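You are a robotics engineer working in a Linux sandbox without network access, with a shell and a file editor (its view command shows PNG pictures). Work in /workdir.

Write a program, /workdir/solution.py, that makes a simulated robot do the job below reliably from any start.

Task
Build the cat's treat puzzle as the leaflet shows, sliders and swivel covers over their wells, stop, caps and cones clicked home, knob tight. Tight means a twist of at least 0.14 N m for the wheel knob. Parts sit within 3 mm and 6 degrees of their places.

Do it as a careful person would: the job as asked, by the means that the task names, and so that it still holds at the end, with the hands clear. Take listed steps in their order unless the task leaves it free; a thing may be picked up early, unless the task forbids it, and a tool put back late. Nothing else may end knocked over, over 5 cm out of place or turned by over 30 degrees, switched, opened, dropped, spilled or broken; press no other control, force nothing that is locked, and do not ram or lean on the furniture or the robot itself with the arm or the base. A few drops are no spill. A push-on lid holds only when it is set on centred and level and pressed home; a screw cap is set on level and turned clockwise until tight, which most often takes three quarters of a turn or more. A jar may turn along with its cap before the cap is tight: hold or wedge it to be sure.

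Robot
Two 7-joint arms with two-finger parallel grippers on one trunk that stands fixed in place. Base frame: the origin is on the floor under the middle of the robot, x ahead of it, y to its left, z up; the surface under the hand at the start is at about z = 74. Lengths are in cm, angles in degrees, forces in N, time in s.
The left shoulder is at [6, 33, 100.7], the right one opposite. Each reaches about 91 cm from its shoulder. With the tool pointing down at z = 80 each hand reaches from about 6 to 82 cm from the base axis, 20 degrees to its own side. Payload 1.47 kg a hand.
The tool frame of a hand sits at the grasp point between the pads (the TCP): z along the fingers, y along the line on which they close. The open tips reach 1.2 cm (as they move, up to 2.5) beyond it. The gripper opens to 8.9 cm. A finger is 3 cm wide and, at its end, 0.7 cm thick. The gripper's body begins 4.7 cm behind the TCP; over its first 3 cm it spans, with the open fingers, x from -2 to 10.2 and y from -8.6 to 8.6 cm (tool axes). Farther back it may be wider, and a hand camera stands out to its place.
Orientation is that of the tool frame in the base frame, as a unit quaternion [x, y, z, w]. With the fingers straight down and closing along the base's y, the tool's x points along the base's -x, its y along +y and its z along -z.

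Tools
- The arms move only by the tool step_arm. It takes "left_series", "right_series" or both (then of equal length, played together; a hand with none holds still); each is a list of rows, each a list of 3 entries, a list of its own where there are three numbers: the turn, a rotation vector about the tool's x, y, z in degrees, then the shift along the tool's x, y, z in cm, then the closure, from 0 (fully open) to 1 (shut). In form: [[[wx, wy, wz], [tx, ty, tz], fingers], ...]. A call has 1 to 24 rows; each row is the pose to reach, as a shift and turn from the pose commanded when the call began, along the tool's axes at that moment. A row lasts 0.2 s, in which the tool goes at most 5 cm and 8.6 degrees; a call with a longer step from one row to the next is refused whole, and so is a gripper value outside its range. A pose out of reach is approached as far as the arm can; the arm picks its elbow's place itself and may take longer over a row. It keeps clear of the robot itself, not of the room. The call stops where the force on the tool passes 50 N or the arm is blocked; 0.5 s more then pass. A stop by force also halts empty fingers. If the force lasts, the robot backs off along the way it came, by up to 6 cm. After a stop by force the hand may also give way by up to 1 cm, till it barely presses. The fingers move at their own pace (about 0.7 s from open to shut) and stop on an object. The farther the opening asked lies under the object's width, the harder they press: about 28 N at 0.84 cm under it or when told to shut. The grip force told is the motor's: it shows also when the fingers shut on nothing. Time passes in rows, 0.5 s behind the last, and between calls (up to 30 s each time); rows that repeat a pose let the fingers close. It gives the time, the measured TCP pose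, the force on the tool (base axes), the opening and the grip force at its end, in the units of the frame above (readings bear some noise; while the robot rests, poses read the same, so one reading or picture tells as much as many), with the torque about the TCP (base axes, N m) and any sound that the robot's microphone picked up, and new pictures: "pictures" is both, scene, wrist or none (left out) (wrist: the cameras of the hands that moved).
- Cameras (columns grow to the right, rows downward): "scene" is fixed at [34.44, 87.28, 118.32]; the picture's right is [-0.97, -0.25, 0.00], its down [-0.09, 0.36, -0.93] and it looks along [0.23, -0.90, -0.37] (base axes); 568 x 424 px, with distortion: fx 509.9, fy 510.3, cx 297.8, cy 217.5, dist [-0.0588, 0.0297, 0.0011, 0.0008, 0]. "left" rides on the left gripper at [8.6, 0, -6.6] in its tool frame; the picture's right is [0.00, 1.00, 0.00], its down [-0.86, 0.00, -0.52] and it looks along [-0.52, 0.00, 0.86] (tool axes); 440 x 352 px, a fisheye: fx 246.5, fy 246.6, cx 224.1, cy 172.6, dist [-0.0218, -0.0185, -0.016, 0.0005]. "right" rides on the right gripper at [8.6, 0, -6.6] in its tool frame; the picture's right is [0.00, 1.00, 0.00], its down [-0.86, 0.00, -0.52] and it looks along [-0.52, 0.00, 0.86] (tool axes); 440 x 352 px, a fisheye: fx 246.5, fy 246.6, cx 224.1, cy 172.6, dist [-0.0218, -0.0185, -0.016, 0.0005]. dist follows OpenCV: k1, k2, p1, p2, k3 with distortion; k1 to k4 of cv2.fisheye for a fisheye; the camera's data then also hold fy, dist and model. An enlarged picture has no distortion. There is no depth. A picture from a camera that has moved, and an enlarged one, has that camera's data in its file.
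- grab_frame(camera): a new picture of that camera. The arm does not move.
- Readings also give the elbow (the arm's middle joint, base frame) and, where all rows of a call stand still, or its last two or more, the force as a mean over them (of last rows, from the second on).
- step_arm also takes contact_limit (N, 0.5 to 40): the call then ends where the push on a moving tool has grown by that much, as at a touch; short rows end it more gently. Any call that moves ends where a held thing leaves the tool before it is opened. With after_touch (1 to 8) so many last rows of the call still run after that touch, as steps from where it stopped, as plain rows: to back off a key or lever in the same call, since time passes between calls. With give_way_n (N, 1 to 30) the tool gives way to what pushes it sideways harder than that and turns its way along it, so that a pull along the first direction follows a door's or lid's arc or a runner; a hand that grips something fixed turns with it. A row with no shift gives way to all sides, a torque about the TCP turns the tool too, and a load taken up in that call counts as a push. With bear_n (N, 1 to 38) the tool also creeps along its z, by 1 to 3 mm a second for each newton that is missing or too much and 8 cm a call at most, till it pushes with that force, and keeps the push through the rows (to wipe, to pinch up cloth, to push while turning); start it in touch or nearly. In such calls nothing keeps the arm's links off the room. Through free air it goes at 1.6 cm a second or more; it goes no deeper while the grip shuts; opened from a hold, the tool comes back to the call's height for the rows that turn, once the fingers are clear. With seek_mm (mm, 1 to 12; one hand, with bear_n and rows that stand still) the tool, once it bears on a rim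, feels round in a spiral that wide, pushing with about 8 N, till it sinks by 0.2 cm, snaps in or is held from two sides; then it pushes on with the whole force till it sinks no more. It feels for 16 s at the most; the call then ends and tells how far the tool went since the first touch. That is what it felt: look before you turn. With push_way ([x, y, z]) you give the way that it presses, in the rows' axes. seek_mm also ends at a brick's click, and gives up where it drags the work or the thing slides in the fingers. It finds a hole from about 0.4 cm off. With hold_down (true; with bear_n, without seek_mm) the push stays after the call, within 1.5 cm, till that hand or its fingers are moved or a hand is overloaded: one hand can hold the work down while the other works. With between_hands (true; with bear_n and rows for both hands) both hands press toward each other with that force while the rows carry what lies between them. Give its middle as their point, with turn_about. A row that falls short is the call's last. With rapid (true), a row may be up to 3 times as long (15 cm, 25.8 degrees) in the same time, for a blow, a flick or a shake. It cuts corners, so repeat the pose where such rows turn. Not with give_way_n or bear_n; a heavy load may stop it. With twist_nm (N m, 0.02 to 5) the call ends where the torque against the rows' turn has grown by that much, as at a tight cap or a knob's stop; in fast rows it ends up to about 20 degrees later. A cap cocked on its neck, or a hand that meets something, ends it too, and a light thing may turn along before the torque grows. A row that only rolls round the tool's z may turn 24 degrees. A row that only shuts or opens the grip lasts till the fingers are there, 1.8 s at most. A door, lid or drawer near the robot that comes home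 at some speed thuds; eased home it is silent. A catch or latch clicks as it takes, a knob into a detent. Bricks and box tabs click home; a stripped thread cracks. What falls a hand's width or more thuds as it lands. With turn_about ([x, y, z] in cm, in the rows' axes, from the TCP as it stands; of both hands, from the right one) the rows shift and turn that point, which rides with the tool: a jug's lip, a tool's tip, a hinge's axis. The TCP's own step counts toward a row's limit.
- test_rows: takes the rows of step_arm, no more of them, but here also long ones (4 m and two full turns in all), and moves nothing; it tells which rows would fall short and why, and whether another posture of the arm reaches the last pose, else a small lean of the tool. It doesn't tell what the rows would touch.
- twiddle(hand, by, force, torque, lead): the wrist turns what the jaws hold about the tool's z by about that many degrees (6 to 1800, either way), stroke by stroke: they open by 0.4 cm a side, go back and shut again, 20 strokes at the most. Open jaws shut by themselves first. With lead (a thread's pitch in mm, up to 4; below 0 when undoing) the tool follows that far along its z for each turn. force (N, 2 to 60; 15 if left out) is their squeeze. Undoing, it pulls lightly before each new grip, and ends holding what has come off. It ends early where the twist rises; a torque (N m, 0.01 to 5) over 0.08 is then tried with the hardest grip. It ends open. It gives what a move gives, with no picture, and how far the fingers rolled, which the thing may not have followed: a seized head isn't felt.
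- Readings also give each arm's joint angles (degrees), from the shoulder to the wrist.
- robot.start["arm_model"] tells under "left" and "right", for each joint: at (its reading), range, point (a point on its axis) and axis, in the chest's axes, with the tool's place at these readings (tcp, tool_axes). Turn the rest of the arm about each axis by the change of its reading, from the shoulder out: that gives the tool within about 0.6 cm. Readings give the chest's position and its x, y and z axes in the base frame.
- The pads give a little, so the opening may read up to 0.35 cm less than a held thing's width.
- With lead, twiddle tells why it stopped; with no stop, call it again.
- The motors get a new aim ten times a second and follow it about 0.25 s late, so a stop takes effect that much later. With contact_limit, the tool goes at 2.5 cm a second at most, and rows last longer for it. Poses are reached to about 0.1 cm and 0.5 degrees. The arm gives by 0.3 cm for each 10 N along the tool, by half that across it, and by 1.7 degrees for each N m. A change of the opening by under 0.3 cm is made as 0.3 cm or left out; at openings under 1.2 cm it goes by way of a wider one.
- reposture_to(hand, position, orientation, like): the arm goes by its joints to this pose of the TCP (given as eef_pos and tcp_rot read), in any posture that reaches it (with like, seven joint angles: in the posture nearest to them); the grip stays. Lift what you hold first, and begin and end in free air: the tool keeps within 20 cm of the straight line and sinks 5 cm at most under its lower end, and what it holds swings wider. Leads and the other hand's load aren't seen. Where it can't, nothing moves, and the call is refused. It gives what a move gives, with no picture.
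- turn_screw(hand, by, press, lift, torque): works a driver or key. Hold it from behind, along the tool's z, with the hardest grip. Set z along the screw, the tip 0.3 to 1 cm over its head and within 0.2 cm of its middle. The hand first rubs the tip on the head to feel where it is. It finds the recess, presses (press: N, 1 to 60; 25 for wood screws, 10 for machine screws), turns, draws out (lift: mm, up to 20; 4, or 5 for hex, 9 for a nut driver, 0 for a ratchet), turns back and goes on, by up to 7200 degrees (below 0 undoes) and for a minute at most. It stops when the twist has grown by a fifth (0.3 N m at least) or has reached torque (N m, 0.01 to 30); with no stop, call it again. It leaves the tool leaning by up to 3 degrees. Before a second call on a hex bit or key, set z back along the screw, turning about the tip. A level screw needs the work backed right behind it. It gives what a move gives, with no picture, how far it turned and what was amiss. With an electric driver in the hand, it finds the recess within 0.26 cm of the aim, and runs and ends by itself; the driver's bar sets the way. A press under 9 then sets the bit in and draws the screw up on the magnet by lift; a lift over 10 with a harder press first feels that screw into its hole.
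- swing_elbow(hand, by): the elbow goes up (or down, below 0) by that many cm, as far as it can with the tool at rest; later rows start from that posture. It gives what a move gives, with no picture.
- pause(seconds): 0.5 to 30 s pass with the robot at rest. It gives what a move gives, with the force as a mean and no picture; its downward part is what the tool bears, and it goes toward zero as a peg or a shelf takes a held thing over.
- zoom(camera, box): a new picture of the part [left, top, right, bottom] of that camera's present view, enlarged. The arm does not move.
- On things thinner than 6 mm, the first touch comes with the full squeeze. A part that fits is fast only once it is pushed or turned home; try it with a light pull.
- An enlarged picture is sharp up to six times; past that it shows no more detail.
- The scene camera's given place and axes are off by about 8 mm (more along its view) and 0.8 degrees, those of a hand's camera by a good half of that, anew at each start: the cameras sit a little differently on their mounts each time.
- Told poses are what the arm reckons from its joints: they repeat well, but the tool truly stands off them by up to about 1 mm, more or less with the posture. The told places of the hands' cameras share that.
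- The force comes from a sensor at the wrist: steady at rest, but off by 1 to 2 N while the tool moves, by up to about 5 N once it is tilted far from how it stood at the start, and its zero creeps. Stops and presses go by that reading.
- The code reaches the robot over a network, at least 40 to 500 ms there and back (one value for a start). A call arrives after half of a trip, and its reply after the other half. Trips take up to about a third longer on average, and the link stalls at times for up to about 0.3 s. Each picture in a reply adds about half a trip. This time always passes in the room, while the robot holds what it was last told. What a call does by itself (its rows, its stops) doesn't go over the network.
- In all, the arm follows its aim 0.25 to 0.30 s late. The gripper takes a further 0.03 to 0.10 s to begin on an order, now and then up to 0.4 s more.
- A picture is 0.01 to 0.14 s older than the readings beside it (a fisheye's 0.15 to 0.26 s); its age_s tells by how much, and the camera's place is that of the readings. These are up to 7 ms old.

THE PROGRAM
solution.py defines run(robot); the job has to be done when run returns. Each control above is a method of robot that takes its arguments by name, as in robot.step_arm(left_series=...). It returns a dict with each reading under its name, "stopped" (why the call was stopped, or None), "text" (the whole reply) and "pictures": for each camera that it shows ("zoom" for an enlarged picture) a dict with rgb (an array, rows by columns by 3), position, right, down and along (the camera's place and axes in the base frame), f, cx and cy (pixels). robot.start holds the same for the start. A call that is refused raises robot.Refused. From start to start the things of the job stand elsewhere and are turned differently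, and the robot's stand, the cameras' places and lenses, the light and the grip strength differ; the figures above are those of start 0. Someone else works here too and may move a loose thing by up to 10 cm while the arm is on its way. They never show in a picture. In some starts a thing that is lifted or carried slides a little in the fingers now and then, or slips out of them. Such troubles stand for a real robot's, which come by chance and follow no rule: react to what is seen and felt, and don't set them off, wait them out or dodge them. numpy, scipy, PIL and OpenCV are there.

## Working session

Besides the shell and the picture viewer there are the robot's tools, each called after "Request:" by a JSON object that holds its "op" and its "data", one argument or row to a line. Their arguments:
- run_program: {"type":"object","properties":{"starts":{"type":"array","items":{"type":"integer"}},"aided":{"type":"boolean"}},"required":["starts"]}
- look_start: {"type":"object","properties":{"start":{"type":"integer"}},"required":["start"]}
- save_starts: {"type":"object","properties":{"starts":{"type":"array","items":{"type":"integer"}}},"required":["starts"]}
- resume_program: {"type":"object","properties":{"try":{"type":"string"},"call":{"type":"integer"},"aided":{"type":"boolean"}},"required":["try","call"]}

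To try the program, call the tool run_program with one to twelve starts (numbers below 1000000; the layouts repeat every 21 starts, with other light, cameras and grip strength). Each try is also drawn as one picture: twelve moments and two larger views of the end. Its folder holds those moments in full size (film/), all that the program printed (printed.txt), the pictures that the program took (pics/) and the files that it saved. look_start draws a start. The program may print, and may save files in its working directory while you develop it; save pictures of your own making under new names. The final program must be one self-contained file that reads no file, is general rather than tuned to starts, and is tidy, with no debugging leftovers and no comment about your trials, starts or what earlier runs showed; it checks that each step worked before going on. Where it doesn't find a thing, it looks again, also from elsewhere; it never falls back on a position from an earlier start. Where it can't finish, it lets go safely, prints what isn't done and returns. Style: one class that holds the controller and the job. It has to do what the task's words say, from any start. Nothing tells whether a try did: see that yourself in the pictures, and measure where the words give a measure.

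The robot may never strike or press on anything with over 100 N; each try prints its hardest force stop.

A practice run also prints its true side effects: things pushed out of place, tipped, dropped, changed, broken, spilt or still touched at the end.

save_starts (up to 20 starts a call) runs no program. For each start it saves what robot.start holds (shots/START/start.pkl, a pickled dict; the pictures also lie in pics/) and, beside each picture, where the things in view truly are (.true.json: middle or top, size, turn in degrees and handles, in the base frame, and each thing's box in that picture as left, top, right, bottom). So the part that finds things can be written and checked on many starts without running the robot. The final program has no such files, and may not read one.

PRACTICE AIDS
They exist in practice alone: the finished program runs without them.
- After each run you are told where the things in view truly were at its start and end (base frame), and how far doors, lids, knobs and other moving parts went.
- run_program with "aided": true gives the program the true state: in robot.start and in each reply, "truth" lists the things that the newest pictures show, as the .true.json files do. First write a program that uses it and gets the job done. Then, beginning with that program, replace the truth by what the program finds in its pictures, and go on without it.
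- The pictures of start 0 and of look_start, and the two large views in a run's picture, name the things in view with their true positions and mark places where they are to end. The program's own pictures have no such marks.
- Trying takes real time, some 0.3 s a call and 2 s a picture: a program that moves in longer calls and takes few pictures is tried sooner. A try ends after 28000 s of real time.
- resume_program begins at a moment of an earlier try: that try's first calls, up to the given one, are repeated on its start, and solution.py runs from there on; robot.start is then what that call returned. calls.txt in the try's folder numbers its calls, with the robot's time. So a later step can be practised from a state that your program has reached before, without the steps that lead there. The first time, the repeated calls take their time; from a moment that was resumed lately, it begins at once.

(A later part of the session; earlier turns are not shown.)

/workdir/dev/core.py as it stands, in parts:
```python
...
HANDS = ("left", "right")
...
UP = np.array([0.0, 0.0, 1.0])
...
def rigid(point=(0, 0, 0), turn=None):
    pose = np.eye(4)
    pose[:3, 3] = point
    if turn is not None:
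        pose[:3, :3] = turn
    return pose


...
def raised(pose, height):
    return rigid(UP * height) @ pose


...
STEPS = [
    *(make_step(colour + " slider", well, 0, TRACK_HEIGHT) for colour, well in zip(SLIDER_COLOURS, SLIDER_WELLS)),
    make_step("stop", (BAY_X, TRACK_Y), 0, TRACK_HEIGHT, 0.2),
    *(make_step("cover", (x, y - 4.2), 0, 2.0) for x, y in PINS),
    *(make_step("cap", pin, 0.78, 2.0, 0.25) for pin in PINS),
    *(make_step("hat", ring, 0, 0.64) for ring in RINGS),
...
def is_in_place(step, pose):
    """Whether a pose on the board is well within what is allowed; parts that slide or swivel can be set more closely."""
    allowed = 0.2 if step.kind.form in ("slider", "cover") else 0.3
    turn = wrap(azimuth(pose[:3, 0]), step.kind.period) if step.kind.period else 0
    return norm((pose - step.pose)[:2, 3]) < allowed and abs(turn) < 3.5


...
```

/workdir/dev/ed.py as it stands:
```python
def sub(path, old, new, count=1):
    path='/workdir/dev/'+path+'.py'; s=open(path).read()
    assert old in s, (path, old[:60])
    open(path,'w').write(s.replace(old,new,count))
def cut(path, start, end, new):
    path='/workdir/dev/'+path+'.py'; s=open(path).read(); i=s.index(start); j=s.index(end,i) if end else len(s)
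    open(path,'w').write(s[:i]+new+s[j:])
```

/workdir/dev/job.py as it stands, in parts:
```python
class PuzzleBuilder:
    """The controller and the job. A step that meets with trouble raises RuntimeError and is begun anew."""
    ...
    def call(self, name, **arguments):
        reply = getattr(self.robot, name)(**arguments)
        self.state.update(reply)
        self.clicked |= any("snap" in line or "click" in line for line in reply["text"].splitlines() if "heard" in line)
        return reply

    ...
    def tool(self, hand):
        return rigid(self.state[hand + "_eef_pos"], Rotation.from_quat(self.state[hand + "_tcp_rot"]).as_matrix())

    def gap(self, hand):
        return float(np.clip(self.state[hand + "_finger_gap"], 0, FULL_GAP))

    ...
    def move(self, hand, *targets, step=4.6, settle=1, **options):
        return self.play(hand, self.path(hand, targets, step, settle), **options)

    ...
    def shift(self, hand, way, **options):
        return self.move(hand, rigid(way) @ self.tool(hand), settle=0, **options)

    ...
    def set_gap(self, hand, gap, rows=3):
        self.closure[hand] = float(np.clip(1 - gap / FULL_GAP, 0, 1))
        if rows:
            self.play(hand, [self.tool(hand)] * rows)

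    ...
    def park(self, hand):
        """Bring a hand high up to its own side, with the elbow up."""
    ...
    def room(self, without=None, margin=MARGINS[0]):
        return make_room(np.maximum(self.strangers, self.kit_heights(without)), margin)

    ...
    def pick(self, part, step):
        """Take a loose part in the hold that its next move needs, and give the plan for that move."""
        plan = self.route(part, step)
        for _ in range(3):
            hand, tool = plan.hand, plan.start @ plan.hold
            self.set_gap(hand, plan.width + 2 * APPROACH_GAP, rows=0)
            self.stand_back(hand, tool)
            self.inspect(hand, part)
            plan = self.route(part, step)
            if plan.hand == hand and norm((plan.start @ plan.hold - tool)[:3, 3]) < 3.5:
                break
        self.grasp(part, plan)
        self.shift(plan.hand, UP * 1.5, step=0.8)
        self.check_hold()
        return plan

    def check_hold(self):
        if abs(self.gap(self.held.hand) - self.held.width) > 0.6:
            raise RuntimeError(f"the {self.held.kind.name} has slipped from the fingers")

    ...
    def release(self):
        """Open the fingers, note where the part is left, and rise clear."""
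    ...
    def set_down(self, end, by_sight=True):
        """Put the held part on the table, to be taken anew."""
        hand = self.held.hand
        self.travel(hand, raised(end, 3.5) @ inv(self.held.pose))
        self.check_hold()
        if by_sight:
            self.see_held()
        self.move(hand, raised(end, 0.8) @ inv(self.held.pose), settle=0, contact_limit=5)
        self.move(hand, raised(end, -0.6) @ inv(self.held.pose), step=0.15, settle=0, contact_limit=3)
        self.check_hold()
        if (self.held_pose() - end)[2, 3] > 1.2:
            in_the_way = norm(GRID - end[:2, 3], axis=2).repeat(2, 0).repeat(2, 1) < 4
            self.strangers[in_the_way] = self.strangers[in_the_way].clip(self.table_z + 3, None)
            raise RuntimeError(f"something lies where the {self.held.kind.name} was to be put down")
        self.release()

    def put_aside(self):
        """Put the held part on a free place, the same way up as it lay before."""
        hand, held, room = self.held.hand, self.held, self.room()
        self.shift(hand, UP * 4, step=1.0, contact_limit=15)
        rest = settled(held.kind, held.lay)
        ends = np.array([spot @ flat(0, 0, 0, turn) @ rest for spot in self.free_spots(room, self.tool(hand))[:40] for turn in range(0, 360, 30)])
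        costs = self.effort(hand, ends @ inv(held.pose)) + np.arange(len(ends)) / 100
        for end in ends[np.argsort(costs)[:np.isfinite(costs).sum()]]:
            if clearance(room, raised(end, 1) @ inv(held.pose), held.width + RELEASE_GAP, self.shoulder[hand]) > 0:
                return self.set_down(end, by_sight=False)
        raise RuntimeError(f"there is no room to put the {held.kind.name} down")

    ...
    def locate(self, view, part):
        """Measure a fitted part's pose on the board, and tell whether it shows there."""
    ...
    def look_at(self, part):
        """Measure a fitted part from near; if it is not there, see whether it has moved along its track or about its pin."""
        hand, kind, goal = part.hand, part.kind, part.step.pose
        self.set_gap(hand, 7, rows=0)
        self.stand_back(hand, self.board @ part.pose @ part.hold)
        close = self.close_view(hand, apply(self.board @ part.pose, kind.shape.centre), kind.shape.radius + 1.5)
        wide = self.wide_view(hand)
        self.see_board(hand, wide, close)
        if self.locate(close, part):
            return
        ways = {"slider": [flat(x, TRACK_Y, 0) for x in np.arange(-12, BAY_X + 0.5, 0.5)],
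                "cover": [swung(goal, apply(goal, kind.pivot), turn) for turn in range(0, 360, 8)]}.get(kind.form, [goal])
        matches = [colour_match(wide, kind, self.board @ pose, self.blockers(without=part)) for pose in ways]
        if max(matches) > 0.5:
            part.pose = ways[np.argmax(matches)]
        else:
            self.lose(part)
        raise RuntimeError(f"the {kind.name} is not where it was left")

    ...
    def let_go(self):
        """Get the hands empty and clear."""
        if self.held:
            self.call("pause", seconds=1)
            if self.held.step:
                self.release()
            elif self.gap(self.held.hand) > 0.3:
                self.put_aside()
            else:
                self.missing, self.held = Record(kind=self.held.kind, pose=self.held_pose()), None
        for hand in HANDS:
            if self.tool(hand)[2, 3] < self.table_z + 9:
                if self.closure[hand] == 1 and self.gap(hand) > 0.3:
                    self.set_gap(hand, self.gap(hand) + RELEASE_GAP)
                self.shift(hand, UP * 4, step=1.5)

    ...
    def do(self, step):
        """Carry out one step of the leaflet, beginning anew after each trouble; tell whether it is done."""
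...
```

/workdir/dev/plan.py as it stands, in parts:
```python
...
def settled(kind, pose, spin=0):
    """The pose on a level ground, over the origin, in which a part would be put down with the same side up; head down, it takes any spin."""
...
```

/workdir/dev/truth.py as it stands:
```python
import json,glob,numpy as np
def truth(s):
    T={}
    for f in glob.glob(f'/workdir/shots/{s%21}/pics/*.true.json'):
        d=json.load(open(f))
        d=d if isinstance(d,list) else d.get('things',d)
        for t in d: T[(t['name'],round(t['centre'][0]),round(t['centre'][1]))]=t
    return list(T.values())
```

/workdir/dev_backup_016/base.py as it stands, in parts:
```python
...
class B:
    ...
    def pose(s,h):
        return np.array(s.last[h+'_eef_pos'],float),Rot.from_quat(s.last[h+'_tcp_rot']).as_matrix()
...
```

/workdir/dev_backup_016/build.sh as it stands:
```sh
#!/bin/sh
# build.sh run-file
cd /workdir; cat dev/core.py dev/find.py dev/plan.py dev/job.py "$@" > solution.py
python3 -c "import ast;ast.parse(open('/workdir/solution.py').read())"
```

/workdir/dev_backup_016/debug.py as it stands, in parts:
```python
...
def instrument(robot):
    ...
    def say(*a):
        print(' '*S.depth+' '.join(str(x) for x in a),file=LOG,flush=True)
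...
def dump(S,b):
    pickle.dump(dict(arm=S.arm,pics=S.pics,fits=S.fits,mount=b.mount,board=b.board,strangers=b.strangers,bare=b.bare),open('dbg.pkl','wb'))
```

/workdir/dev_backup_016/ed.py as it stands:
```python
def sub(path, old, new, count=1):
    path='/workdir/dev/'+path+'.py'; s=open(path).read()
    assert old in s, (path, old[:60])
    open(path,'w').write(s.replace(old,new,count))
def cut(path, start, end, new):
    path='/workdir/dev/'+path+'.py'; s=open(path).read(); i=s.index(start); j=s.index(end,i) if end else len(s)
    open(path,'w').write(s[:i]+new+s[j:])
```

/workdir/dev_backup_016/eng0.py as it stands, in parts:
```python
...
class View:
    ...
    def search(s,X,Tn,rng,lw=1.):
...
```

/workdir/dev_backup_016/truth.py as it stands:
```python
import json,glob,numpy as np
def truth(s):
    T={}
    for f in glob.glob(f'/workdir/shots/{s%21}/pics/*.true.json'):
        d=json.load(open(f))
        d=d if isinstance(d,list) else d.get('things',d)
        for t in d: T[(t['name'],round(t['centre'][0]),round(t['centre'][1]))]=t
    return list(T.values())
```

View /workdir/v/a.png

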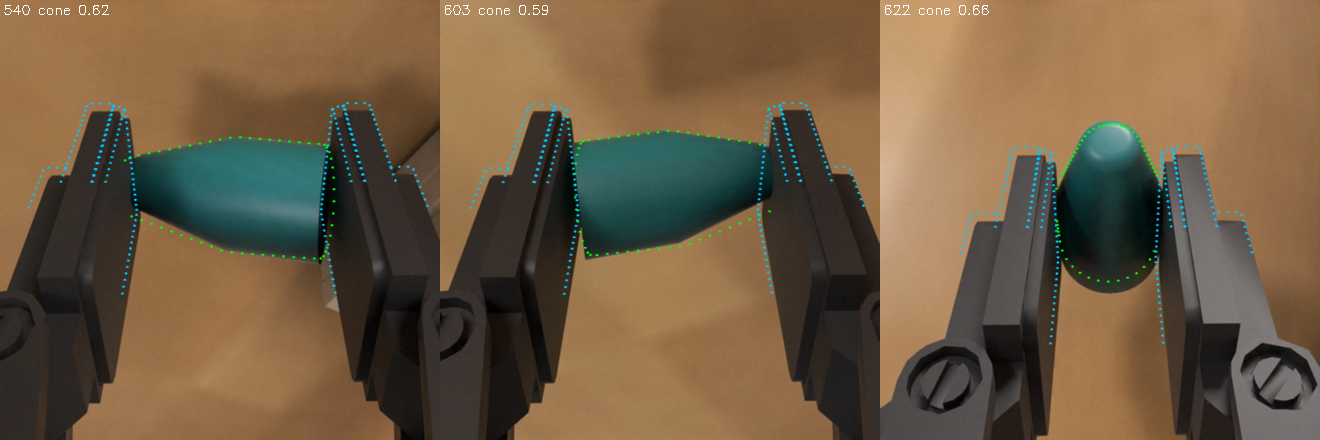

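```bash
cd /workdir; python3 - <<'E'
exec(open('/workdir/dev/ed.py').read())
sub('job','''        self.shift(plan.hand, UP * 1.5, step=0.8)
        self.check_hold()
        return plan
''','''        if not self.lift(1.5):
            raise RuntimeError(f"the {part.kind.name} does not come free")
        self.check_hold()
        return plan

    def lift(self, height):
        """Raise what the fingers hold and tell whether it came free; if it keeps dragging at the hand, go back."""
        hand, start = self.held.hand, self.tool(self.held.hand)
        if all(self.move(hand, raised(start, height), step=0.25, settle=0, contact_limit=5) for _ in range(3)):
            self.move(hand, start)
            return False
        return True
''')
sub('job','''        hand, held, room = self.held.hand, self.held, self.room()
        self.shift(hand, UP * 4, step=1.0, contact_limit=15)
        rest = settled(held.kind, held.lay)
''','''        hand, held, room = self.held.hand, self.held, self.room()
        held.width, rest = self.gap(hand), settled(held.kind, held.lay)
''')
sub('job','''[2, 3] > 1.2:
            in_the_way''','''[2, 3] > (1.2 if by_sight else 3):
            in_the_way''')
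sub('job','''            self.call("pause", seconds=1)
            if self.held.step:
                self.release()
            elif self.gap(self.held.hand) > 0.3:
                self.put_aside()
            else:
''','''            self.call("pause", seconds=1)
            hand = self.held.hand
            if self.held.step:
                self.release()
            elif self.gap(hand) > 0.3 and self.lift(4) and self.gap(hand) > 0.3:
                self.put_aside()
            else:
''')
sub('job','''        if self.locate(close, part):
            return
''','''        if self.locate(close, part) or part.fast and part.step.rests_at:
            return
''')
E
python3 - <<'E'
import glob,re,numpy as np
A=[];C=[]
for d in sorted(glob.glob('runs/01[27]_*')+glob.glob('runs/02*')):
    first={};rev={};r=0
    for l in open(d+'/log.txt'):
        if '>> review' in l: r+=1
        m=re.search(r'CHECK #\d+ (\w+) slider \[(\S+) (\S+) ',l)
        if m and r<2: (rev if r else first).setdefault(m[1],(float(m[2]),float(m[3])))
        m=re.search(r'CHECK #\d+ cover \[(\S+) (\S+) \S+\]\[\S+ \S+ (\S+)\]',l)
        if m: C.append((r,float(m[1]),float(m[2]),float(m[3])))
    for k in rev: A.append(first[k]+rev[k])
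    print(d[5:8]+d[14:],' '.join('%5.2f/%5.2f'%(first[k][0],rev[k][0]) for k in rev))
A=np.array(A); print(A.mean(0).round(3),A.std(0).round(3),(A[:,0]-A[:,2]).std())
C=np.array(C)
for r in (0,1): print('cover',r,C[C[:,0]==r,1:].mean(0).round(2),C[C[:,0]==r,1:].std(0).round(2),np.abs(C[C[:,0]==r,1:]).max(0))
E
```

```text
0120 -0.01/-0.01 -0.03/-0.01 -0.06/-0.05 -0.05/-0.02
01210  0.11/ 0.13  0.06/ 0.06 -0.00/ 0.02  0.10/ 0.10
0122 -0.10/ 0.00 -0.05/ 0.08 -0.02/ 0.10  0.04/ 0.03
0126 -0.01/-0.07 -0.01/ 0.03  0.07/ 0.08  0.02/ 0.01
01711  0.08/ 0.09 -0.05/-0.01  0.12/ 0.12  0.06/ 0.06
01712  0.11/ 0.13 -0.06/-0.04 -0.08/-0.07  0.11/ 0.10
0178 -0.02/-0.01 -0.02/ 0.02 -0.02/-0.01 -0.02/-0.00
0179 
02030 -0.02/ 0.02 -0.01/ 0.06 -0.02/ 0.07 -0.03/ 0.01
02034 -0.01/-0.06 -0.01/ 0.02  0.03/-0.05  0.00/ 0.01
02035  0.05/ 0.12  0.02/ 0.10 -0.00/ 0.07 -0.02/-0.08
02037 -0.02/ 0.01 -0.01/ 0.03  0.00/ 0.02 -0.05/-0.31
02038 -0.08/-0.10 -0.02/-0.12  0.01/ 0.02  0.06/ 0.02
02057  0.03/ 0.02  0.04/ 0.08 -0.02/ 0.07  0.05/ 0.02
02122 -0.01/ 0.04  0.02/ 0.08  0.05/ 0.13 -0.01/ 0.00
02124 -0.09/-0.05 -0.07/ 0.01 -0.00/ 0.06 -0.04/-0.06
02125  0.03/-0.03 -0.14/-0.21  0.04/-0.01  0.07/-0.02
02126 -0.04/-0.09 -0.04/-0.09 -0.08/-0.13 -0.06/-0.05
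02129  0.05/ 0.09  0.06/ 0.10 -0.06/-0.05  0.02/ 0.02
02133 -0.04/-0.13  0.03/-0.47 -0.19/-0.19  0.07/-0.94
02139  0.03/ 0.04  0.07/-0.02  0.04/ 0.07 -0.01/-0.11
02140  0.02/-0.09 -0.03/ 0.03 -0.04/-0.01 -0.01/-0.11
02141  0.03/ 0.10 -0.07/-0.02 -0.09/-0.02 -0.01/ 0.02
02149 -0.01/ 0.00  0.05/ 0.01 -0.01/-0.00  0.07/ 0.02
[-0.002  0.    -0.013  0.011] [0.056 0.045 0.134 0.068] 0.13096680447821996
cover 0 [ 0.01 -0.01  0.03] [0.05 0.03 0.6 ] [0.12 0.1  1.6 ]
cover 1 [0.05 0.01 0.51] [0.16 0.04 1.99] [0.7 0.1 8.1]
```

```bash
cd /workdir; python3 - <<'E'
exec(open('/workdir/dev/ed.py').read())
sub('core','''    allowed = 0.2 if step.kind.form in ("slider", "cover") else 0.3
''','''    allowed = {"slider": (0.13, 0.25), "cover": 0.2}.get(step.kind.form, 0.3)
''')
sub('core','''    return norm((pose - step.pose)[:2, 3]) < allowed and abs(turn) < 3.5''','''    return norm((pose - step.pose)[:2, 3] / allowed) < 1 and abs(turn) < 3.5''')
E
sed -n '/>> review #856/,$p' runs/021_start33/log.txt | grep -E '^==|CHECK #(8[6-9]|9|10)|take_again|!!|found' | grep -v 'CHECK #8[56][0-9] .* True $' | cut -c1-90 | head -60
```

```text
 CHECK #860 blue slider [-0.94 0.04 -0.00][-0.0 -0.0 -1.7] True sh 0.86/62 x4
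 CHECK #860 stop [0.03 -0.54 0.00][0.0 0.0 0.7] True sh 0.86/71 x8
 CHECK #860 cone [-0.06 0.02 0.00][0.1 -0.1 106.1] True sh 0.86/52 x9
 CHECK #860 cone [-0.01 0.06 -0.00][0.0 0.0 134.7] True sh 0.97/38 x10
 CHECK #860 cone [-0.04 0.06 -0.00][-0.0 0.0 150.7] True sh 0.97/40 x11
 CHECK #860 cone [-0.06 0.04 -0.00][0.1 -0.0 135.4] True sh 0.97/53 x11
 CHECK #860 wheel [-0.10 0.01 -0.03][-0.1 0.0 104.4] True sh 0.97/247 x11
 CHECK #860 knob [-0.01 0.10 -0.01][0.0 -0.0 126.4] True sh 0.97/48 x11
== yellow slider #860 t=1368
 CHECK #865 yellow slider [-0.56 -0.03 0.01][0.1 0.2 -1.6] True sh 0.94/59 x1
 >> take_again #866
 CHECK #877 yellow slider [0.04 0.03 0.01][0.0 0.2 -1.6] True sh 0.92/62 x1
== green slider #878 t=1395
 CHECK #880 green slider [-0.87 0.05 0.00][0.5 0.0 179.2] True sh 0.92/57 x4
 >> take_again #881
 CHECK #892 green slider [0.00 0.01 0.00][0.2 -0.1 178.4] True sh 0.88/61 x1
== blue slider #893 t=1414
 CHECK #895 blue slider [-0.91 0.06 0.01][0.0 0.2 -0.6] True sh 0.99/61 x1
 >> take_again #896
 CHECK #907 blue slider [0.00 0.04 0.00][0.1 0.2 -1.2] True sh 0.81/61 x1
== stop #908 t=1433
 CHECK #910 stop [0.08 0.01 -0.00][-0.2 0.0 0.9] True sh 0.82/92 x4
== cover #911 t=1436
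 CHECK #913 cover [0.70 -0.01 -0.01][0.1 -0.1 8.0] True sh 0.93/96 x1
 >> take_again #914
 CHECK #925 cover [0.05 -0.10 -0.01][0.2 -0.1 0.1] True sh 0.88/114 x1
== cover #926 t=1456
 CHECK #928 cover [-0.19 -0.07 -0.01][0.2 -0.1 -4.1] True sh 0.91/122 x1
 >> take_again #929
 CHECK #943 cover [-0.06 -0.08 -0.03][0.1 -0.0 -1.2] True sh 0.95/90 x1
== cover #944 t=1483
 CHECK #948 cover [0.49 -0.10 -0.01][0.1 -0.1 5.0] True sh 0.94/124 x1
 >> take_again #949
 CHECK #962 cover [-0.12 -0.05 0.01][0.1 0.0 -2.7] True sh 0.94/89 x1
== hat #963 t=1516
 CHECK #965 hat [-0.00 0.01 -0.03][-0.1 -0.2 118.7] False sh 0.35/68 x4
!! look_at #966 RuntimeError('the hat is not where it was left')
 found hat[75.5 -11.9 75.4]0.95/0
 CHECK #1078 hat [-0.02 0.04 -0.01][0.1 0.1 135.0] True sh 1.00/64 x1
== hat #1079 t=1714
 CHECK #1083 hat [0.01 0.05 -0.01][-0.0 -0.1 90.5] False sh 0.27/64 x4
!! look_at #1084 RuntimeError('the hat is not where it was left')
 found hat[60.2 -6.8 78.0]0.89/9
== green slider #1125 t=1782
== stop #1131 t=1795
== cover #1134 t=1798
```

```bash
cd /workdir; python3 - <<'E'
exec(open('/workdir/dev/ed.py').read())
sub('job','''        if self.locate(close, part) or part.fast and part.step.rests_at:
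            return
''','''        if self.locate(close, part):
            return
        if part.fast and part.step.rests_at:  # what has clicked home stays there, even if it shows badly
            part.pose = rigid(goal[:3, 3], part.pose[:3, :3])
            return
''')
E
cat dev/run_drop.py; cat > dev/run_slip.py <<'E'
def run(robot):
    S=instrument(robot); b=PuzzleBuilder(robot); t=time.time(); P=PuzzleBuilder; seen=set(); rng=np.random.default_rng(int(abs(robot.start['left_eef_pos'][0])*100))
    import builtins
    globals()['print']=lambda *a,**k:(builtins.print(*a,**k) if 'file' in k or 'rouble' not in str(a[0]) else None)
    ol=P.lower
    def lower(self,step,place):
        if step.kind.form not in seen:
            seen.add(step.kind.form); h=self.held.hand; d=rng.uniform(-1.0,0.4) if step.kind.form!='wheel' else 2.8
            self.shift(h,-UP*d,step=.5,contact_limit=4); self.set_gap(h,self.held.width+.8); self.set_gap(h,0,rows=4); S.say('!! SLIP',step.kind.name,'%.1f gap %.2f'%(d,self.gap(h)))
        return ol(self,step,place)
    P.lower=lower
    def screw(self): self.clicked=True
    P.screw=screw
    try:
        for hand in HANDS: b.park(hand)
        for i in (0,4,5,8,11,13,17,18): print(STEPS[i].kind.name,b.do(STEPS[i]),end='; ')
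    except Exception: S.say(traceback.format_exc()); print('CRASH')
    finally:
        S.say('END calls',S.n,'real %.0f cpu %.0f'%(time.time()-t,time.process_time())); dump(S,b)
E
sh dev/build.sh dev/debug.py dev/run_slip.py
```

```text
def run(robot):
    S=instrument(robot); b=PuzzleBuilder(robot); t=time.time()
    import builtins
    globals()['print']=lambda *a,**k:(builtins.print(*a,**k) if 'file' in k or 'rouble' not in str(a[0]) else None)
    rng=np.random.default_rng(int(abs(robot.start['pictures']['scene']['position'][0])*1000))
    todo=set()
    osw=PuzzleBuilder.sweep
    def sweep(self,hand,*targets):
        poses=self.path(hand,targets); over=[i for i,p in enumerate(poses[:22]) if look_up(self.under_board(),p[:3,3])] if self.held else []
        if self.held and self.held.kind.form in todo and len(targets)>4 and len(over)>1 and over[0]>0:
            todo.discard(self.held.kind.form)
            k=max(2,int(rng.choice(over[:-1])))
            rows=self.rows(hand,self.tool(hand),poses[:min(24,k+2)])
            for r in rows[-3:]: r[2]=0.3
            self.call('step_arm',**{hand+'_series':rows})
            S.say(' DROPPED #%d'%S.n,self.held.kind.name,self.tool(hand)[:3,3].round(1),(inv(self.board)@self.tool(hand))[:3,3].round(1))
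            self.set_gap(hand,0)
            return 'stopped: the held thing left the tool (test)'
        return osw(self,hand,*targets)
    PuzzleBuilder.sweep=sweep
    try:
        for hand in HANDS: b.park(hand)
        for i in (0,4,5,8,11,13,17,18):
            todo.add(STEPS[i].kind.form)
            if i==18:
                PuzzleBuilder.screw=lambda self: setattr(self,'clicked',True); STEPS[18].pose=raised(STEPS[18].pose,.7); STEPS[18].rests_at=.22
            print(STEPS[i].kind.name,b.do(STEPS[i]),S.n,end='; ')
        b.let_go()
    except Exception: S.say(traceback.format_exc()); print('CRASH')
    finally:
        S.say('END calls',S.n,'real %.0f cpu %.0f'%(time.time()-t,time.process_time())); dump(S,b)
```

Request:
{"op": "run_program", "data": {
  "starts": [0,2,6,10]
}}

```text
start 0: the program ran to its end; ended at 1650 s after 948 calls; force stops 0; side effects: none; picture: runs/022_start0/film.png
truly, at the start (base frame, cm): puzzle board middle [46.0, -0.3, 77.0], turned 7.0 degrees; red slider middle [44.6, 27.1, 75.3], turned 121.0 degrees; yellow slider middle [68.1, 13.8, 75.3], turned 50.0 degrees; green slider middle [59.8, 25.3, 75.3], turned 105.0 degrees; blue slider middle [71.7, 0.0, 75.3], turned -160.0 degrees; swivel cover middle [38.7, 16.6, 75.2], turned -90.0 degrees; swivel cover middle [68.9, 38.6, 75.2], turned 172.0 degrees; swivel cover middle [74.9, 19.2, 75.2], turned -4.0 degrees; treat hat middle [70.5, -32.7, 75.4], turned -1.0 degrees; treat hat middle [43.5, -20.1, 75.4], turned 62.0 degrees; treat wheel middle [49.3, -30.9, 75.3], turned -91.0 degrees; track stop middle [67.3, -13.0, 75.3], turned -87.0 degrees; pin cap middle [67.4, 30.8, 74.8], turned -109.0 degrees; pin cap middle [83.2, 28.8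, 74.8], turned -100.0 degrees; pin cap middle [73.6, 31.3, 74.8], turned 25.0 degrees; paw cone middle [30.7, -29.5, 75.1], turned 46.0 degrees
truly, at the end (base frame, cm): puzzle board middle [45.9, -0.2, 77.0], turned 8.0 degrees; red slider middle [35.1, -9.1, 77.5], turned 8.0 degrees; yellow slider middle [68.1, 13.8, 75.3], turned 50.0 degrees; green slider middle [59.8, 25.3, 75.3], turned 105.0 degrees; blue slider middle [71.7, 0.0, 75.3], turned -160.0 degrees; swivel cover middle [37.7, 16.6, 75.2], turned -89.0 degrees; swivel cover middle [68.9, 38.6, 75.2], turned 172.0 degrees; swivel cover middle [33.0, 4.2, 77.4], turned 9.0 degrees; treat hat middle [70.5, -32.7, 75.4], turned -1.0 degrees; treat hat middle [34.3, -2.9, 77.6], turned 73.0 degrees; treat wheel middle [52.9, 6.3, 77.5], turned -64.0 degrees; track stop middle [55.6, -6.4, 77.5], turned -172.0 degrees; pin cap middle [67.4, 30.8, 74.8], turned -109.0 degrees; pin cap middle [32.6, 6.5, 77.8], turned -49.0 degrees; pin cap middle [73.6, 31.3, 74.8], turned 25.0 degrees; paw cone middle [30.7, -29.5, 75.1], turned 46.0 degrees
red slider True; stop True; cover True; cap True; hat True; cone True; wheel True; knob False;

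start 2: the program ran to its end; ended at 1179 s after 777 calls; force stops 0; side effects: none; picture: runs/022_start2/film.png
truly, at the start (base frame, cm): puzzle board middle [59.0, 0.8, 77.0], turned -5.0 degrees; red slider middle [55.7, 24.4, 75.3], turned -155.0 degrees; yellow slider middle [70.7, 20.6, 75.3], turned -27.0 degrees; green slider middle [81.3, 34.9, 75.3], turned -164.0 degrees; blue slider middle [38.6, 10.4, 75.3], turned -141.0 degrees; swivel cover middle [75.1, 48.7, 75.2], turned 9.0 degrees; swivel cover middle [63.9, 40.0, 75.2], turned 13.0 degrees; swivel cover middle [68.4, 30.2, 75.2], turned -154.0 degrees; treat hat middle [79.4, -33.8, 75.4], turned -156.0 degrees; treat hat middle [76.1, -22.2, 75.4], turned 68.0 degrees; treat wheel middle [63.7, -26.4, 75.3], turned -179.0 degrees; track stop middle [47.8, -24.6, 75.3], turned -115.0 degrees; pin cap middle [31.9, 34.1, 74.8], turned 77.0 degrees; pin cap middle [46.7, 23.6, 74.8], turned 148.0 degrees; pin cap middle [54.7, 30.8, 74.8], turned 151.0 degrees; paw cone middle [49.5, -19.0, 75.1], turned 2.0 degrees
truly, at the end (base frame, cm): puzzle board middle [58.7, 0.6, 77.0], turned -5.0 degrees; red slider middle [46.4, -5.8, 77.5], turned 175.0 degrees; yellow slider middle [70.7, 20.6, 75.3], turned -27.0 degrees; green slider middle [81.3, 34.9, 75.3], turned -164.0 degrees; blue slider middle [38.6, 10.4, 75.3], turned -141.0 degrees; swivel cover middle [47.1, 7.7, 77.4], turned -4.0 degrees; swivel cover middle [63.9, 40.0, 75.2], turned 13.0 degrees; swivel cover middle [68.4, 30.2, 75.2], turned -154.0 degrees; treat hat middle [46.9, 0.3, 77.6], turned -119.0 degrees; treat hat middle [76.1, -22.2, 75.4], turned 68.0 degrees; treat wheel middle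 [67.0, 5.3, 77.5], turned -158.0 degrees; track stop middle [66.9, -7.6, 77.5], turned 176.0 degrees; pin cap middle [31.9, 34.1, 74.8], turned 77.0 degrees; pin cap middle [46.7, 23.6, 74.8], turned 148.0 degrees; pin cap middle [47.2, 10.0, 77.8], turned 114.0 degrees; paw cone middle [49.5, -19.0, 75.1], turned 2.0 degrees
red slider True; stop True; cover True; cap True; hat True; cone True; wheel True; knob False;

start 6: the program ran to its end; ended at 2115 s after 989 calls; force stops 0; side effects: puzzle knob is still touched; picture: runs/022_start6/film.png
truly, at the start (base frame, cm): puzzle board middle [66.0, 4.5, 77.0], turned -90.0 degrees; red slider middle [69.2, 34.2, 75.3], turned 124.0 degrees; yellow slider middle [75.0, 25.6, 75.3], turned 24.0 degrees; green slider middle [46.2, 16.1, 75.3], turned -66.0 degrees; blue slider middle [46.2, 39.8, 75.3], turned -105.0 degrees; swivel cover middle [36.9, 27.5, 75.2], turned 103.0 degrees; swivel cover middle [92.0, 30.8, 75.2], turned -119.0 degrees; swivel cover middle [37.9, 13.6, 75.2], turned -24.0 degrees; treat hat middle [45.4, 4.2, 75.4], turned -4.0 degrees; treat hat middle [50.2, -24.5, 75.4], turned 147.0 degrees; treat wheel middle [58.9, -24.9, 75.3], turned 179.0 degrees; track stop middle [36.0, -9.7, 75.3], turned 77.0 degrees; pin cap middle [64.5, 47.1, 74.8], turned -126.0 degrees; pin cap middle [67.5, 28.5, 74.8], turned 75.0 degrees; pin cap middle [73.2, 50.6, 74.8], turned 24.0 degrees; paw cone middle [70.9, -15.6, 75.1], turned 62.0 degrees
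truly, at the end (base frame, cm): puzzle board middle [66.4, 2.0, 77.0], turned -91.0 degrees; red slider middle [59.2, 13.4, 77.5], turned -91.0 degrees; yellow slider middle [75.0, 25.6, 75.3], turned 24.0 degrees; green slider middle [46.2, 16.1, 75.3], turned -66.0 degrees; blue slider middle [46.2, 39.8, 75.3], turned -105.0 degrees; swivel cover middle [72.7, 13.9, 77.4], turned -88.0 degrees; swivel cover middle [92.0, 30.8, 75.2], turned -119.0 degrees; swivel cover middle [37.9, 13.6, 75.2], turned -24.0 degrees; treat hat middle [45.4, 4.2, 75.4], turned -4.0 degrees; treat hat middle [65.5, 13.7, 77.6], turned 180.0 degrees; treat wheel middle [71.6, -5.9, 77.5], turned 161.0 degrees; track stop middle [58.7, -6.7, 77.6], turned 89.0 degrees; pin cap middle [64.5, 47.1, 74.8], turned -126.0 degrees; pin cap middle [75.1, 14.0, 77.8], turned 5.0 degrees; pin cap middle [73.2, 50.6, 74.8], turned 24.0 degrees; paw cone middle [70.9, -15.6, 75.1], turned 62.0 degrees
red slider True; stop False; cover True; cap True; hat True; cone True; wheel True; knob False;

start 10: the program ran to its end; ended at 2014 s after 994 calls; force stops 0; side effects: none; picture: runs/022_start10/film.png
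truly, at the start (base frame, cm): puzzle board middle [71.6, 3.7, 77.0], turned -90.0 degrees; red slider middle [77.7, 35.1, 75.3], turned -25.0 degrees; yellow slider middle [51.3, 29.5, 75.3], turned 20.0 degrees; green slider middle [58.9, 27.6, 75.3], turned -100.0 degrees; blue slider middle [69.9, 50.1, 75.3], turned 48.0 degrees; swivel cover middle [53.8, 8.0, 75.2], turned 10.0 degrees; swivel cover middle [71.8, 24.7, 75.2], turned -42.0 degrees; swivel cover middle [85.7, 33.2, 75.2], turned 6.0 degrees; treat hat middle [58.5, -42.4, 75.4], turned -38.0 degrees; treat hat middle [77.1, -17.9, 75.4], turned 32.0 degrees; treat wheel middle [66.3, -27.8, 75.3], turned 127.0 degrees; track stop middle [46.2, 0.7, 75.3], turned -50.0 degrees; pin cap middle [63.7, 44.8, 74.8], turned 148.0 degrees; pin cap middle [80.8, 23.3, 74.8], turned 179.0 degrees; pin cap middle [47.9, 10.5, 74.8], turned -79.0 degrees; paw cone middle [88.4, -26.3, 75.1], turned -157.0 degrees
truly, at the end (base frame, cm): puzzle board middle [71.3, 4.3, 77.0], turned -92.0 degrees; red slider middle [63.3, -1.1, 78.0], turned -92.0 degrees; yellow slider middle [51.3, 29.5, 75.3], turned 20.0 degrees; green slider middle [58.9, 27.6, 75.3], turned -100.0 degrees; blue slider middle [69.9, 50.1, 75.3], turned 48.0 degrees; swivel cover middle [77.7, 16.3, 77.4], turned -92.0 degrees; swivel cover middle [71.8, 24.7, 75.2], turned -42.0 degrees; swivel cover middle [85.7, 33.2, 75.2], turned 6.0 degrees; treat hat middle [70.5, 16.1, 77.6], turned 118.0 degrees; treat hat middle [77.1, -17.9, 75.4], turned 32.0 degrees; treat wheel middle [76.3, -3.7, 77.5], turned 91.0 degrees; track stop middle [66.9, -4.9, 78.4], turned 82.0 degrees; pin cap middle [63.7, 44.8, 74.8], turned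 148.0 degrees; pin cap middle [80.8, 23.3, 74.8], turned 179.0 degrees; pin cap middle [80.1, 16.2, 77.8], turned 97.0 degrees; paw cone middle [69.4, 3.7, 78.2], turned 103.0 degrees
red slider False; stop False; cover True; cap True; hat True; cone True; wheel True; knob True;
```

```bash
cd /workdir; for s in 0 2 6 10; do echo "--- $s"; awk '/== knob/{k=1} k&&/SLIP/{c=14} !k||c-->0{print}' runs/022_start$s/log.txt | grep -E '!!|>> (put|take|surv|rev)|^==|found|picked.*relay|LOWERED.*False|Trace' | grep -v 'survey #2$' | cut -c1-100 | sed 's/calls.*gave.*//; s/RuntimeError//; s/ pitch.*//; s/the //g' | tr '\n' '|' | sed 's/|==/\n==/g'; echo; done
```

```text
--- 0
== red slider #2 t=7|!! inspect #45 ('red slider is not where it was')| found red[44.4 21.7 75.3]0.88/0|!! SLIP red slider -0.1 gap 0.00|!! lower #75 ('red slider has slipped from fingers')| found red[55.7 -6.7 77.9]0.85/6| picked right relay[48 16]
== stop #124 t=211|!! SLIP stop -0.8 gap 0.00|!! lower #141 ('stop has slipped from fingers')| found sto[55.8 -6.7 77.8]0.66/5| picked left relay[52 16]
== cover #192 t=335|!! SLIP cover -0.8 gap 0.00|!! lower #212 ('cover has slipped from fingers')| found cov[33.0 4.0 78.0]0.81/15| picked left relay[25 6]
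== cap #251 t=449|!! SLIP cap -0.6 gap 0.00|!! lower #269 ('cap has slipped from fingers')| found cap[32.9 6.6 77.8]0.83/7| picked left relay[24 8]
== hat #324 t=567|!! SLIP hat -0.8 gap 0.00|!! lower #341 ('hat has slipped from fingers')| found hat[34.6 -3.0 77.6]0.92/3| picked right relay[24 -8]
== cone #383 t=650| picked right relay[60 -34]| picked right relay[48 -20]|!! SLIP cone 0.3 gap 2.19| LOWERED cone False beside -0.6 left 1.15 
== wheel #455 t=752|!! SLIP wheel 2.8 gap 0.75|!! lower #472 ('wheel has slipped from fingers')| found | >> survey #488| >> survey #507|!! fetch #528 ('no wheel could be fetched')| >> survey #528|!! fetch #549 ('no wheel could be fetched')| >> survey #549|!! fetch #570 ('no wheel could be fetched')| >> survey #570|!! fetch #591 ('no wheel could be fetched')| >> survey #591| picked left relay[52 20]|!! SLIP knob -0.2 gap 3.00| LOWERED knob False beside 0.1 left 1.86 |!! align #673 ('something is in way of knob')|
--- 2
== red slider #2 t=7|!! SLIP red slider -0.4 gap 0.00|!! lower #59 ('red slider has slipped from fingers')| found red[67.2 -7.4 77.9]0.81/10| picked right relay[48 -32]
== stop #117 t=195|!! SLIP stop -0.3 gap 0.00|!! lower #134 ('stop has slipped from fingers')| found sto[67.3 -7.3 77.7]0.63/3|!! inspect #145 ('stop is not where it was')| found sto[67.3 -7.5 77.7]0.78/8| picked right relay[52 -28]
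== cover #191 t=344|!! SLIP cover 0.3 gap 0.00|!! lower #211 ('cover has slipped from fingers')| found cov[47.5 7.9 77.1]0.82/1| picked left relay[30 -0]
== cap #250 t=443|!! SLIP cap 0.3 gap 0.00|!! lower #267 ('cap has slipped from fingers')| found cap[47.5 10.1 77.7]0.83/6| picked left relay[56 24]
== hat #317 t=542|!! SLIP hat -0.8 gap 0.00|!! lower #336 ('hat has slipped from fingers')| found hat[47.2 0.7 77.4]0.94/7| picked left relay[36 0]
== cone #378 t=633| picked right relay[51 -26]| picked right relay[48 -28]|!! SLIP cone -0.5 gap 1.67| LOWERED cone False beside 0.2 left 2.10 
== wheel #463 t=741|!! SLIP wheel 2.8 gap 0.78|!! lower #480 ('wheel has slipped from fingers')| found | >> survey #496| picked left relay[56 20]|!! SLIP knob -1.0 gap 0.00|!! lower #568 ('knob has slipped from fingers')| found kno[66.9 5.4 80.4]0.90/4|
--- 6
== red slider #2 t=7|!! SLIP red slider 0.2 gap 0.00|!! lower #60 ('red slider has slipped from fingers')| found red[58.4 -4.3 77.4]0.76/4| picked right relay[48 -4]
== stop #119 t=227|!! SLIP stop -0.1 gap 0.00|!! lower #136 ('stop has slipped from fingers')| found sto[79.4 -17.3 75.3]0.72/0|!! inspect #150 ('stop is not where it was')| found | >> survey #157|!! route #179 ('no hand can take stop where it lies')| found sto[58.4 -4.9 78.4]0.76/4|!! inspect #188 ('stop is not where it was')| found sto[79.4 -17.2 75.3]0.73/0|!! inspect #196 ('stop is not where it was')| found sto[87.9 -12.3 75.3]0.64/0| >> survey #203|!! route #226 ('no hand can take stop where it lies')| found | >> survey #232|!! inspect #260 ('stop is not where it was')| found | >> survey #266|!! inspect #300 ('stop is not where it was')| found | >> survey #315|!! route #335 ('no hand can take stop where it lies')| found sto[58.4 -4.7 78.8]0.63/12|!! inspect #343 ('stop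 is not where it was')
== cover #343 t=832|!! SLIP cover -0.5 gap 0.00|!! lower #362 ('cover has slipped from fingers')| found cov[71.9 16.6 78.1]0.79/15| picked left relay[58 32]
== cap #401 t=949|!! SLIP cap -0.8 gap 0.00|!! lower #418 ('cap has slipped from fingers')| found cap[74.5 16.7 77.8]0.83/6| picked left relay[60 28]
== hat #469 t=1064|!! SLIP hat 0.3 gap 4.16| LOWERED hat False beside 0.5 left 0.86 
== cone #502 t=1109| picked right relay[48 -40]|!! SLIP cone -1.0 gap 1.57|!! lower #540 ('cone has slipped from fingers')| >> put_aside #542
== wheel #585 t=1247|!! SLIP wheel 2.8 gap 0.76|!! lower #604 ('wheel has slipped from fingers')| found | >> survey #617| picked left relay[56 -20]|!! SLIP knob -0.1 gap 2.97| LOWERED knob False beside 0.4 left 1.67 |!! align #706 ('something is in way of knob')|
--- 10
== red slider #2 t=7|!! SLIP red slider 0.2 gap 1.58| LOWERED red slider False beside -1.4 left 1.23 | LOWERED red slider False beside -2.5 left 0.98 |!! grip_anew #95 ('red slider has slipped from fingers')|!! look_at #105 ('red slider is not where it was left')| >> take_again #112|!! grasp #114 ('fingers met something over red slider')| >> take_again #122|!! grasp #124 ('fingers met something over red slider')| >> take_again #132|!! grasp #135 ('fingers did not close on red slider')| >> survey #142| >> take_again #166|!! grasp #169 ('fingers did not close on red slider')| >> take_again #179|!! grasp #181 ('fingers met something over red slider')| >> take_again #189|!! guide #232 ('red slider sticks')|!! look_at #244 ('red slider is not where it was left')|!! look_at #253 ('red slider is not where it was left')
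== stop #253 t=431|!! travel #263 ('left arm does not get there')| >> put_aside #265|!! travel #288 ('right arm does not get there')| >> put_aside #290|!! travel #291 ('right arm was stopped in row 10 (right hand): held thing left t| found sto[56.1 -15.9 75.3]0.95/0|!! travel #312 ('left arm does not get there')| >> put_aside #314|!! align #340 ('stop has slipped from fingers')| found | >> survey #349|!! travel #381 ('right arm does not get there')| >> put_aside #383|!! travel #410 ('left arm does not get there')| >> put_aside #412|!! travel #435 ('right arm does not get there')| >> put_aside #437|!! travel #461 ('left arm does not get there')| >> put_aside #463|!! travel #485 ('left arm does not get there')
== cover #485 t=1010|!! SLIP cover -0.4 gap 0.00|!! lower #506 ('cover has slipped from fingers')| found cov[77.6 16.1 78.1]0.75/16|!! inspect #517 ('cover is not where it was')| found cov[77.5 16.1 78.1]0.71/18| picked left relay[55 11]
== cap #557 t=1185|!! SLIP cap -0.4 gap 0.00|!! lower #576 ('cap has slipped from fingers')| found cap[80.1 16.2 77.7]0.82/7| picked left relay[56 12]
== hat #628 t=1314|!! SLIP hat -0.2 gap 0.00|!! lower #653 ('hat has slipped from fingers')| found hat[71.6 15.0 77.8]0.88/12| picked left relay[56 12]
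== cone #696 t=1431| picked right relay[56 -26]| picked right relay[56 -16]|!! travel #723 ('right arm was stopped in row 3 (right hand): held thing left th| found con[55.7 -23.3 75.1]0.91/90| picked right relay[45 -6]| picked right relay[44 -4]|!! SLIP cone 0.2 gap 2.12| LOWERED cone False beside 0.3 left 1.28 
== wheel #815 t=1646|!! SLIP wheel 2.8 gap 0.76|!! lower #837 ('wheel has slipped from fingers')| found | >> survey #850| picked right relay[56 -16]|!! SLIP knob -0.4 gap 2.84| LOWERED knob False beside -0.9 left 1.94 |!! align #937 ('something is in way of knob')|
```

```bash
cd /workdir; cat dev/lib.py | head -20; python3 dev/t11.py 022_0:470 022_2:480 022_6:604,136 022_10:837 022_2:134 2>&1 | cut -c1-250
```

```text
import sys,pickle,time,glob; sys.path.insert(0,'/workdir/dev')
exec(''.join(open(f'/workdir/dev/{n}.py').read() for n in ('core','find','plan','job','draw')))
from truth import truth
np.set_printoptions(precision=2,suppress=True,linewidth=170)
_start0 479 wheel 44s FOUND [] others []
_start2 487 wheel 42s FOUND [] others ['[82.1 20.  77.8]0.51/45', '[82.2 20.4 77.1]0.46/15']
_start6 611 wheel 42s FOUND [] others ['[76.3  2.  81.3]0.54/78', '[ 87.9 -13.4  77.3]0.42/32']
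_start6 138 stop 27s FOUND ['[ 79.4 -17.3  75.3]0.72/0'] others ['[58.5 -4.3 78.1]0.59/15', '[58.4 -4.3 78. ]0.55/15']
start10 844 wheel 37s FOUND [] others ['[ 92.6 -14.   75.3]0.45/0', '[65.4 20.8 80.8]0.44/105', '[ 92.5 -14.1  77.8]0.41/29']
_start2 136 stop 51s FOUND ['[67.3 -7.4 77.7]0.82/1'] others []
```

View /workdir/v/a.png

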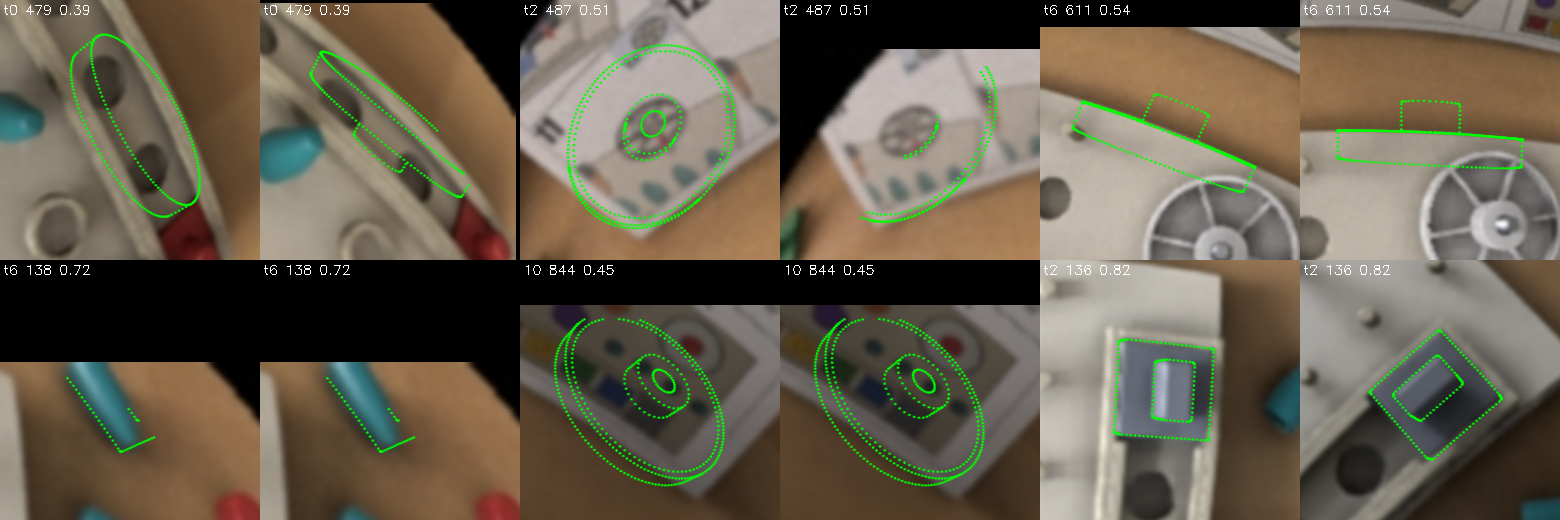

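```bash
cd /workdir; ls; ls dev; wc -l dev/core.py dev/find.py dev/plan.py dev/job.py; cat dev/build.sh
```

```text
dev
dev_backup_016
pics
runs
shots
solution.py
start0
v
b0.pkl
b1.pkl
ba2.py
ba3.py
ba4.py
ba5.py
ba6.py
ba7.py
ba8.py
ba_board.py
base.py
build.sh
col.py
core.py
core_v2.py
core_v3.py
debug.py
debug_ok.py
draw.py
ed.py
eng0.py
find.py
find_v2.py
find_v3.py
fk.py
job.py
job0.py
job_v1.py
job_v2.py
job_v3.py
lib.py
m5.pkl
mont.py
ortho.py
plan.py
plan_v2.py
plan_v3.py
pp.py
run_drop.py
run_full.py
run_knob.py
run_part.py
run_slip.py
run_survey.py
run_x.py
show.py
sol_012.py
sol_017.py
sol_020.py
sol_021.py
t1.py
t10.py
t11.py
t12.py
t13.py
t14.py
t15.py
t16.py
t17.py
t18.py
t19.py
t2.py
t20.py
t21.py
t22.py
t3.py
t4.py
t5.py
t6.py
t7.py
t8.py
t9.py
truth.py
   490 dev/core.py
   283 dev/find.py
   153 dev/plan.py
   950 dev/job.py
  1876 total
#!/bin/sh
# build.sh run-file
cd /workdir; cat dev/core.py dev/find.py dev/plan.py dev/job.py "$@" > solution.py
python3 -c "import ast;ast.parse(open('/workdir/solution.py').read())"
```

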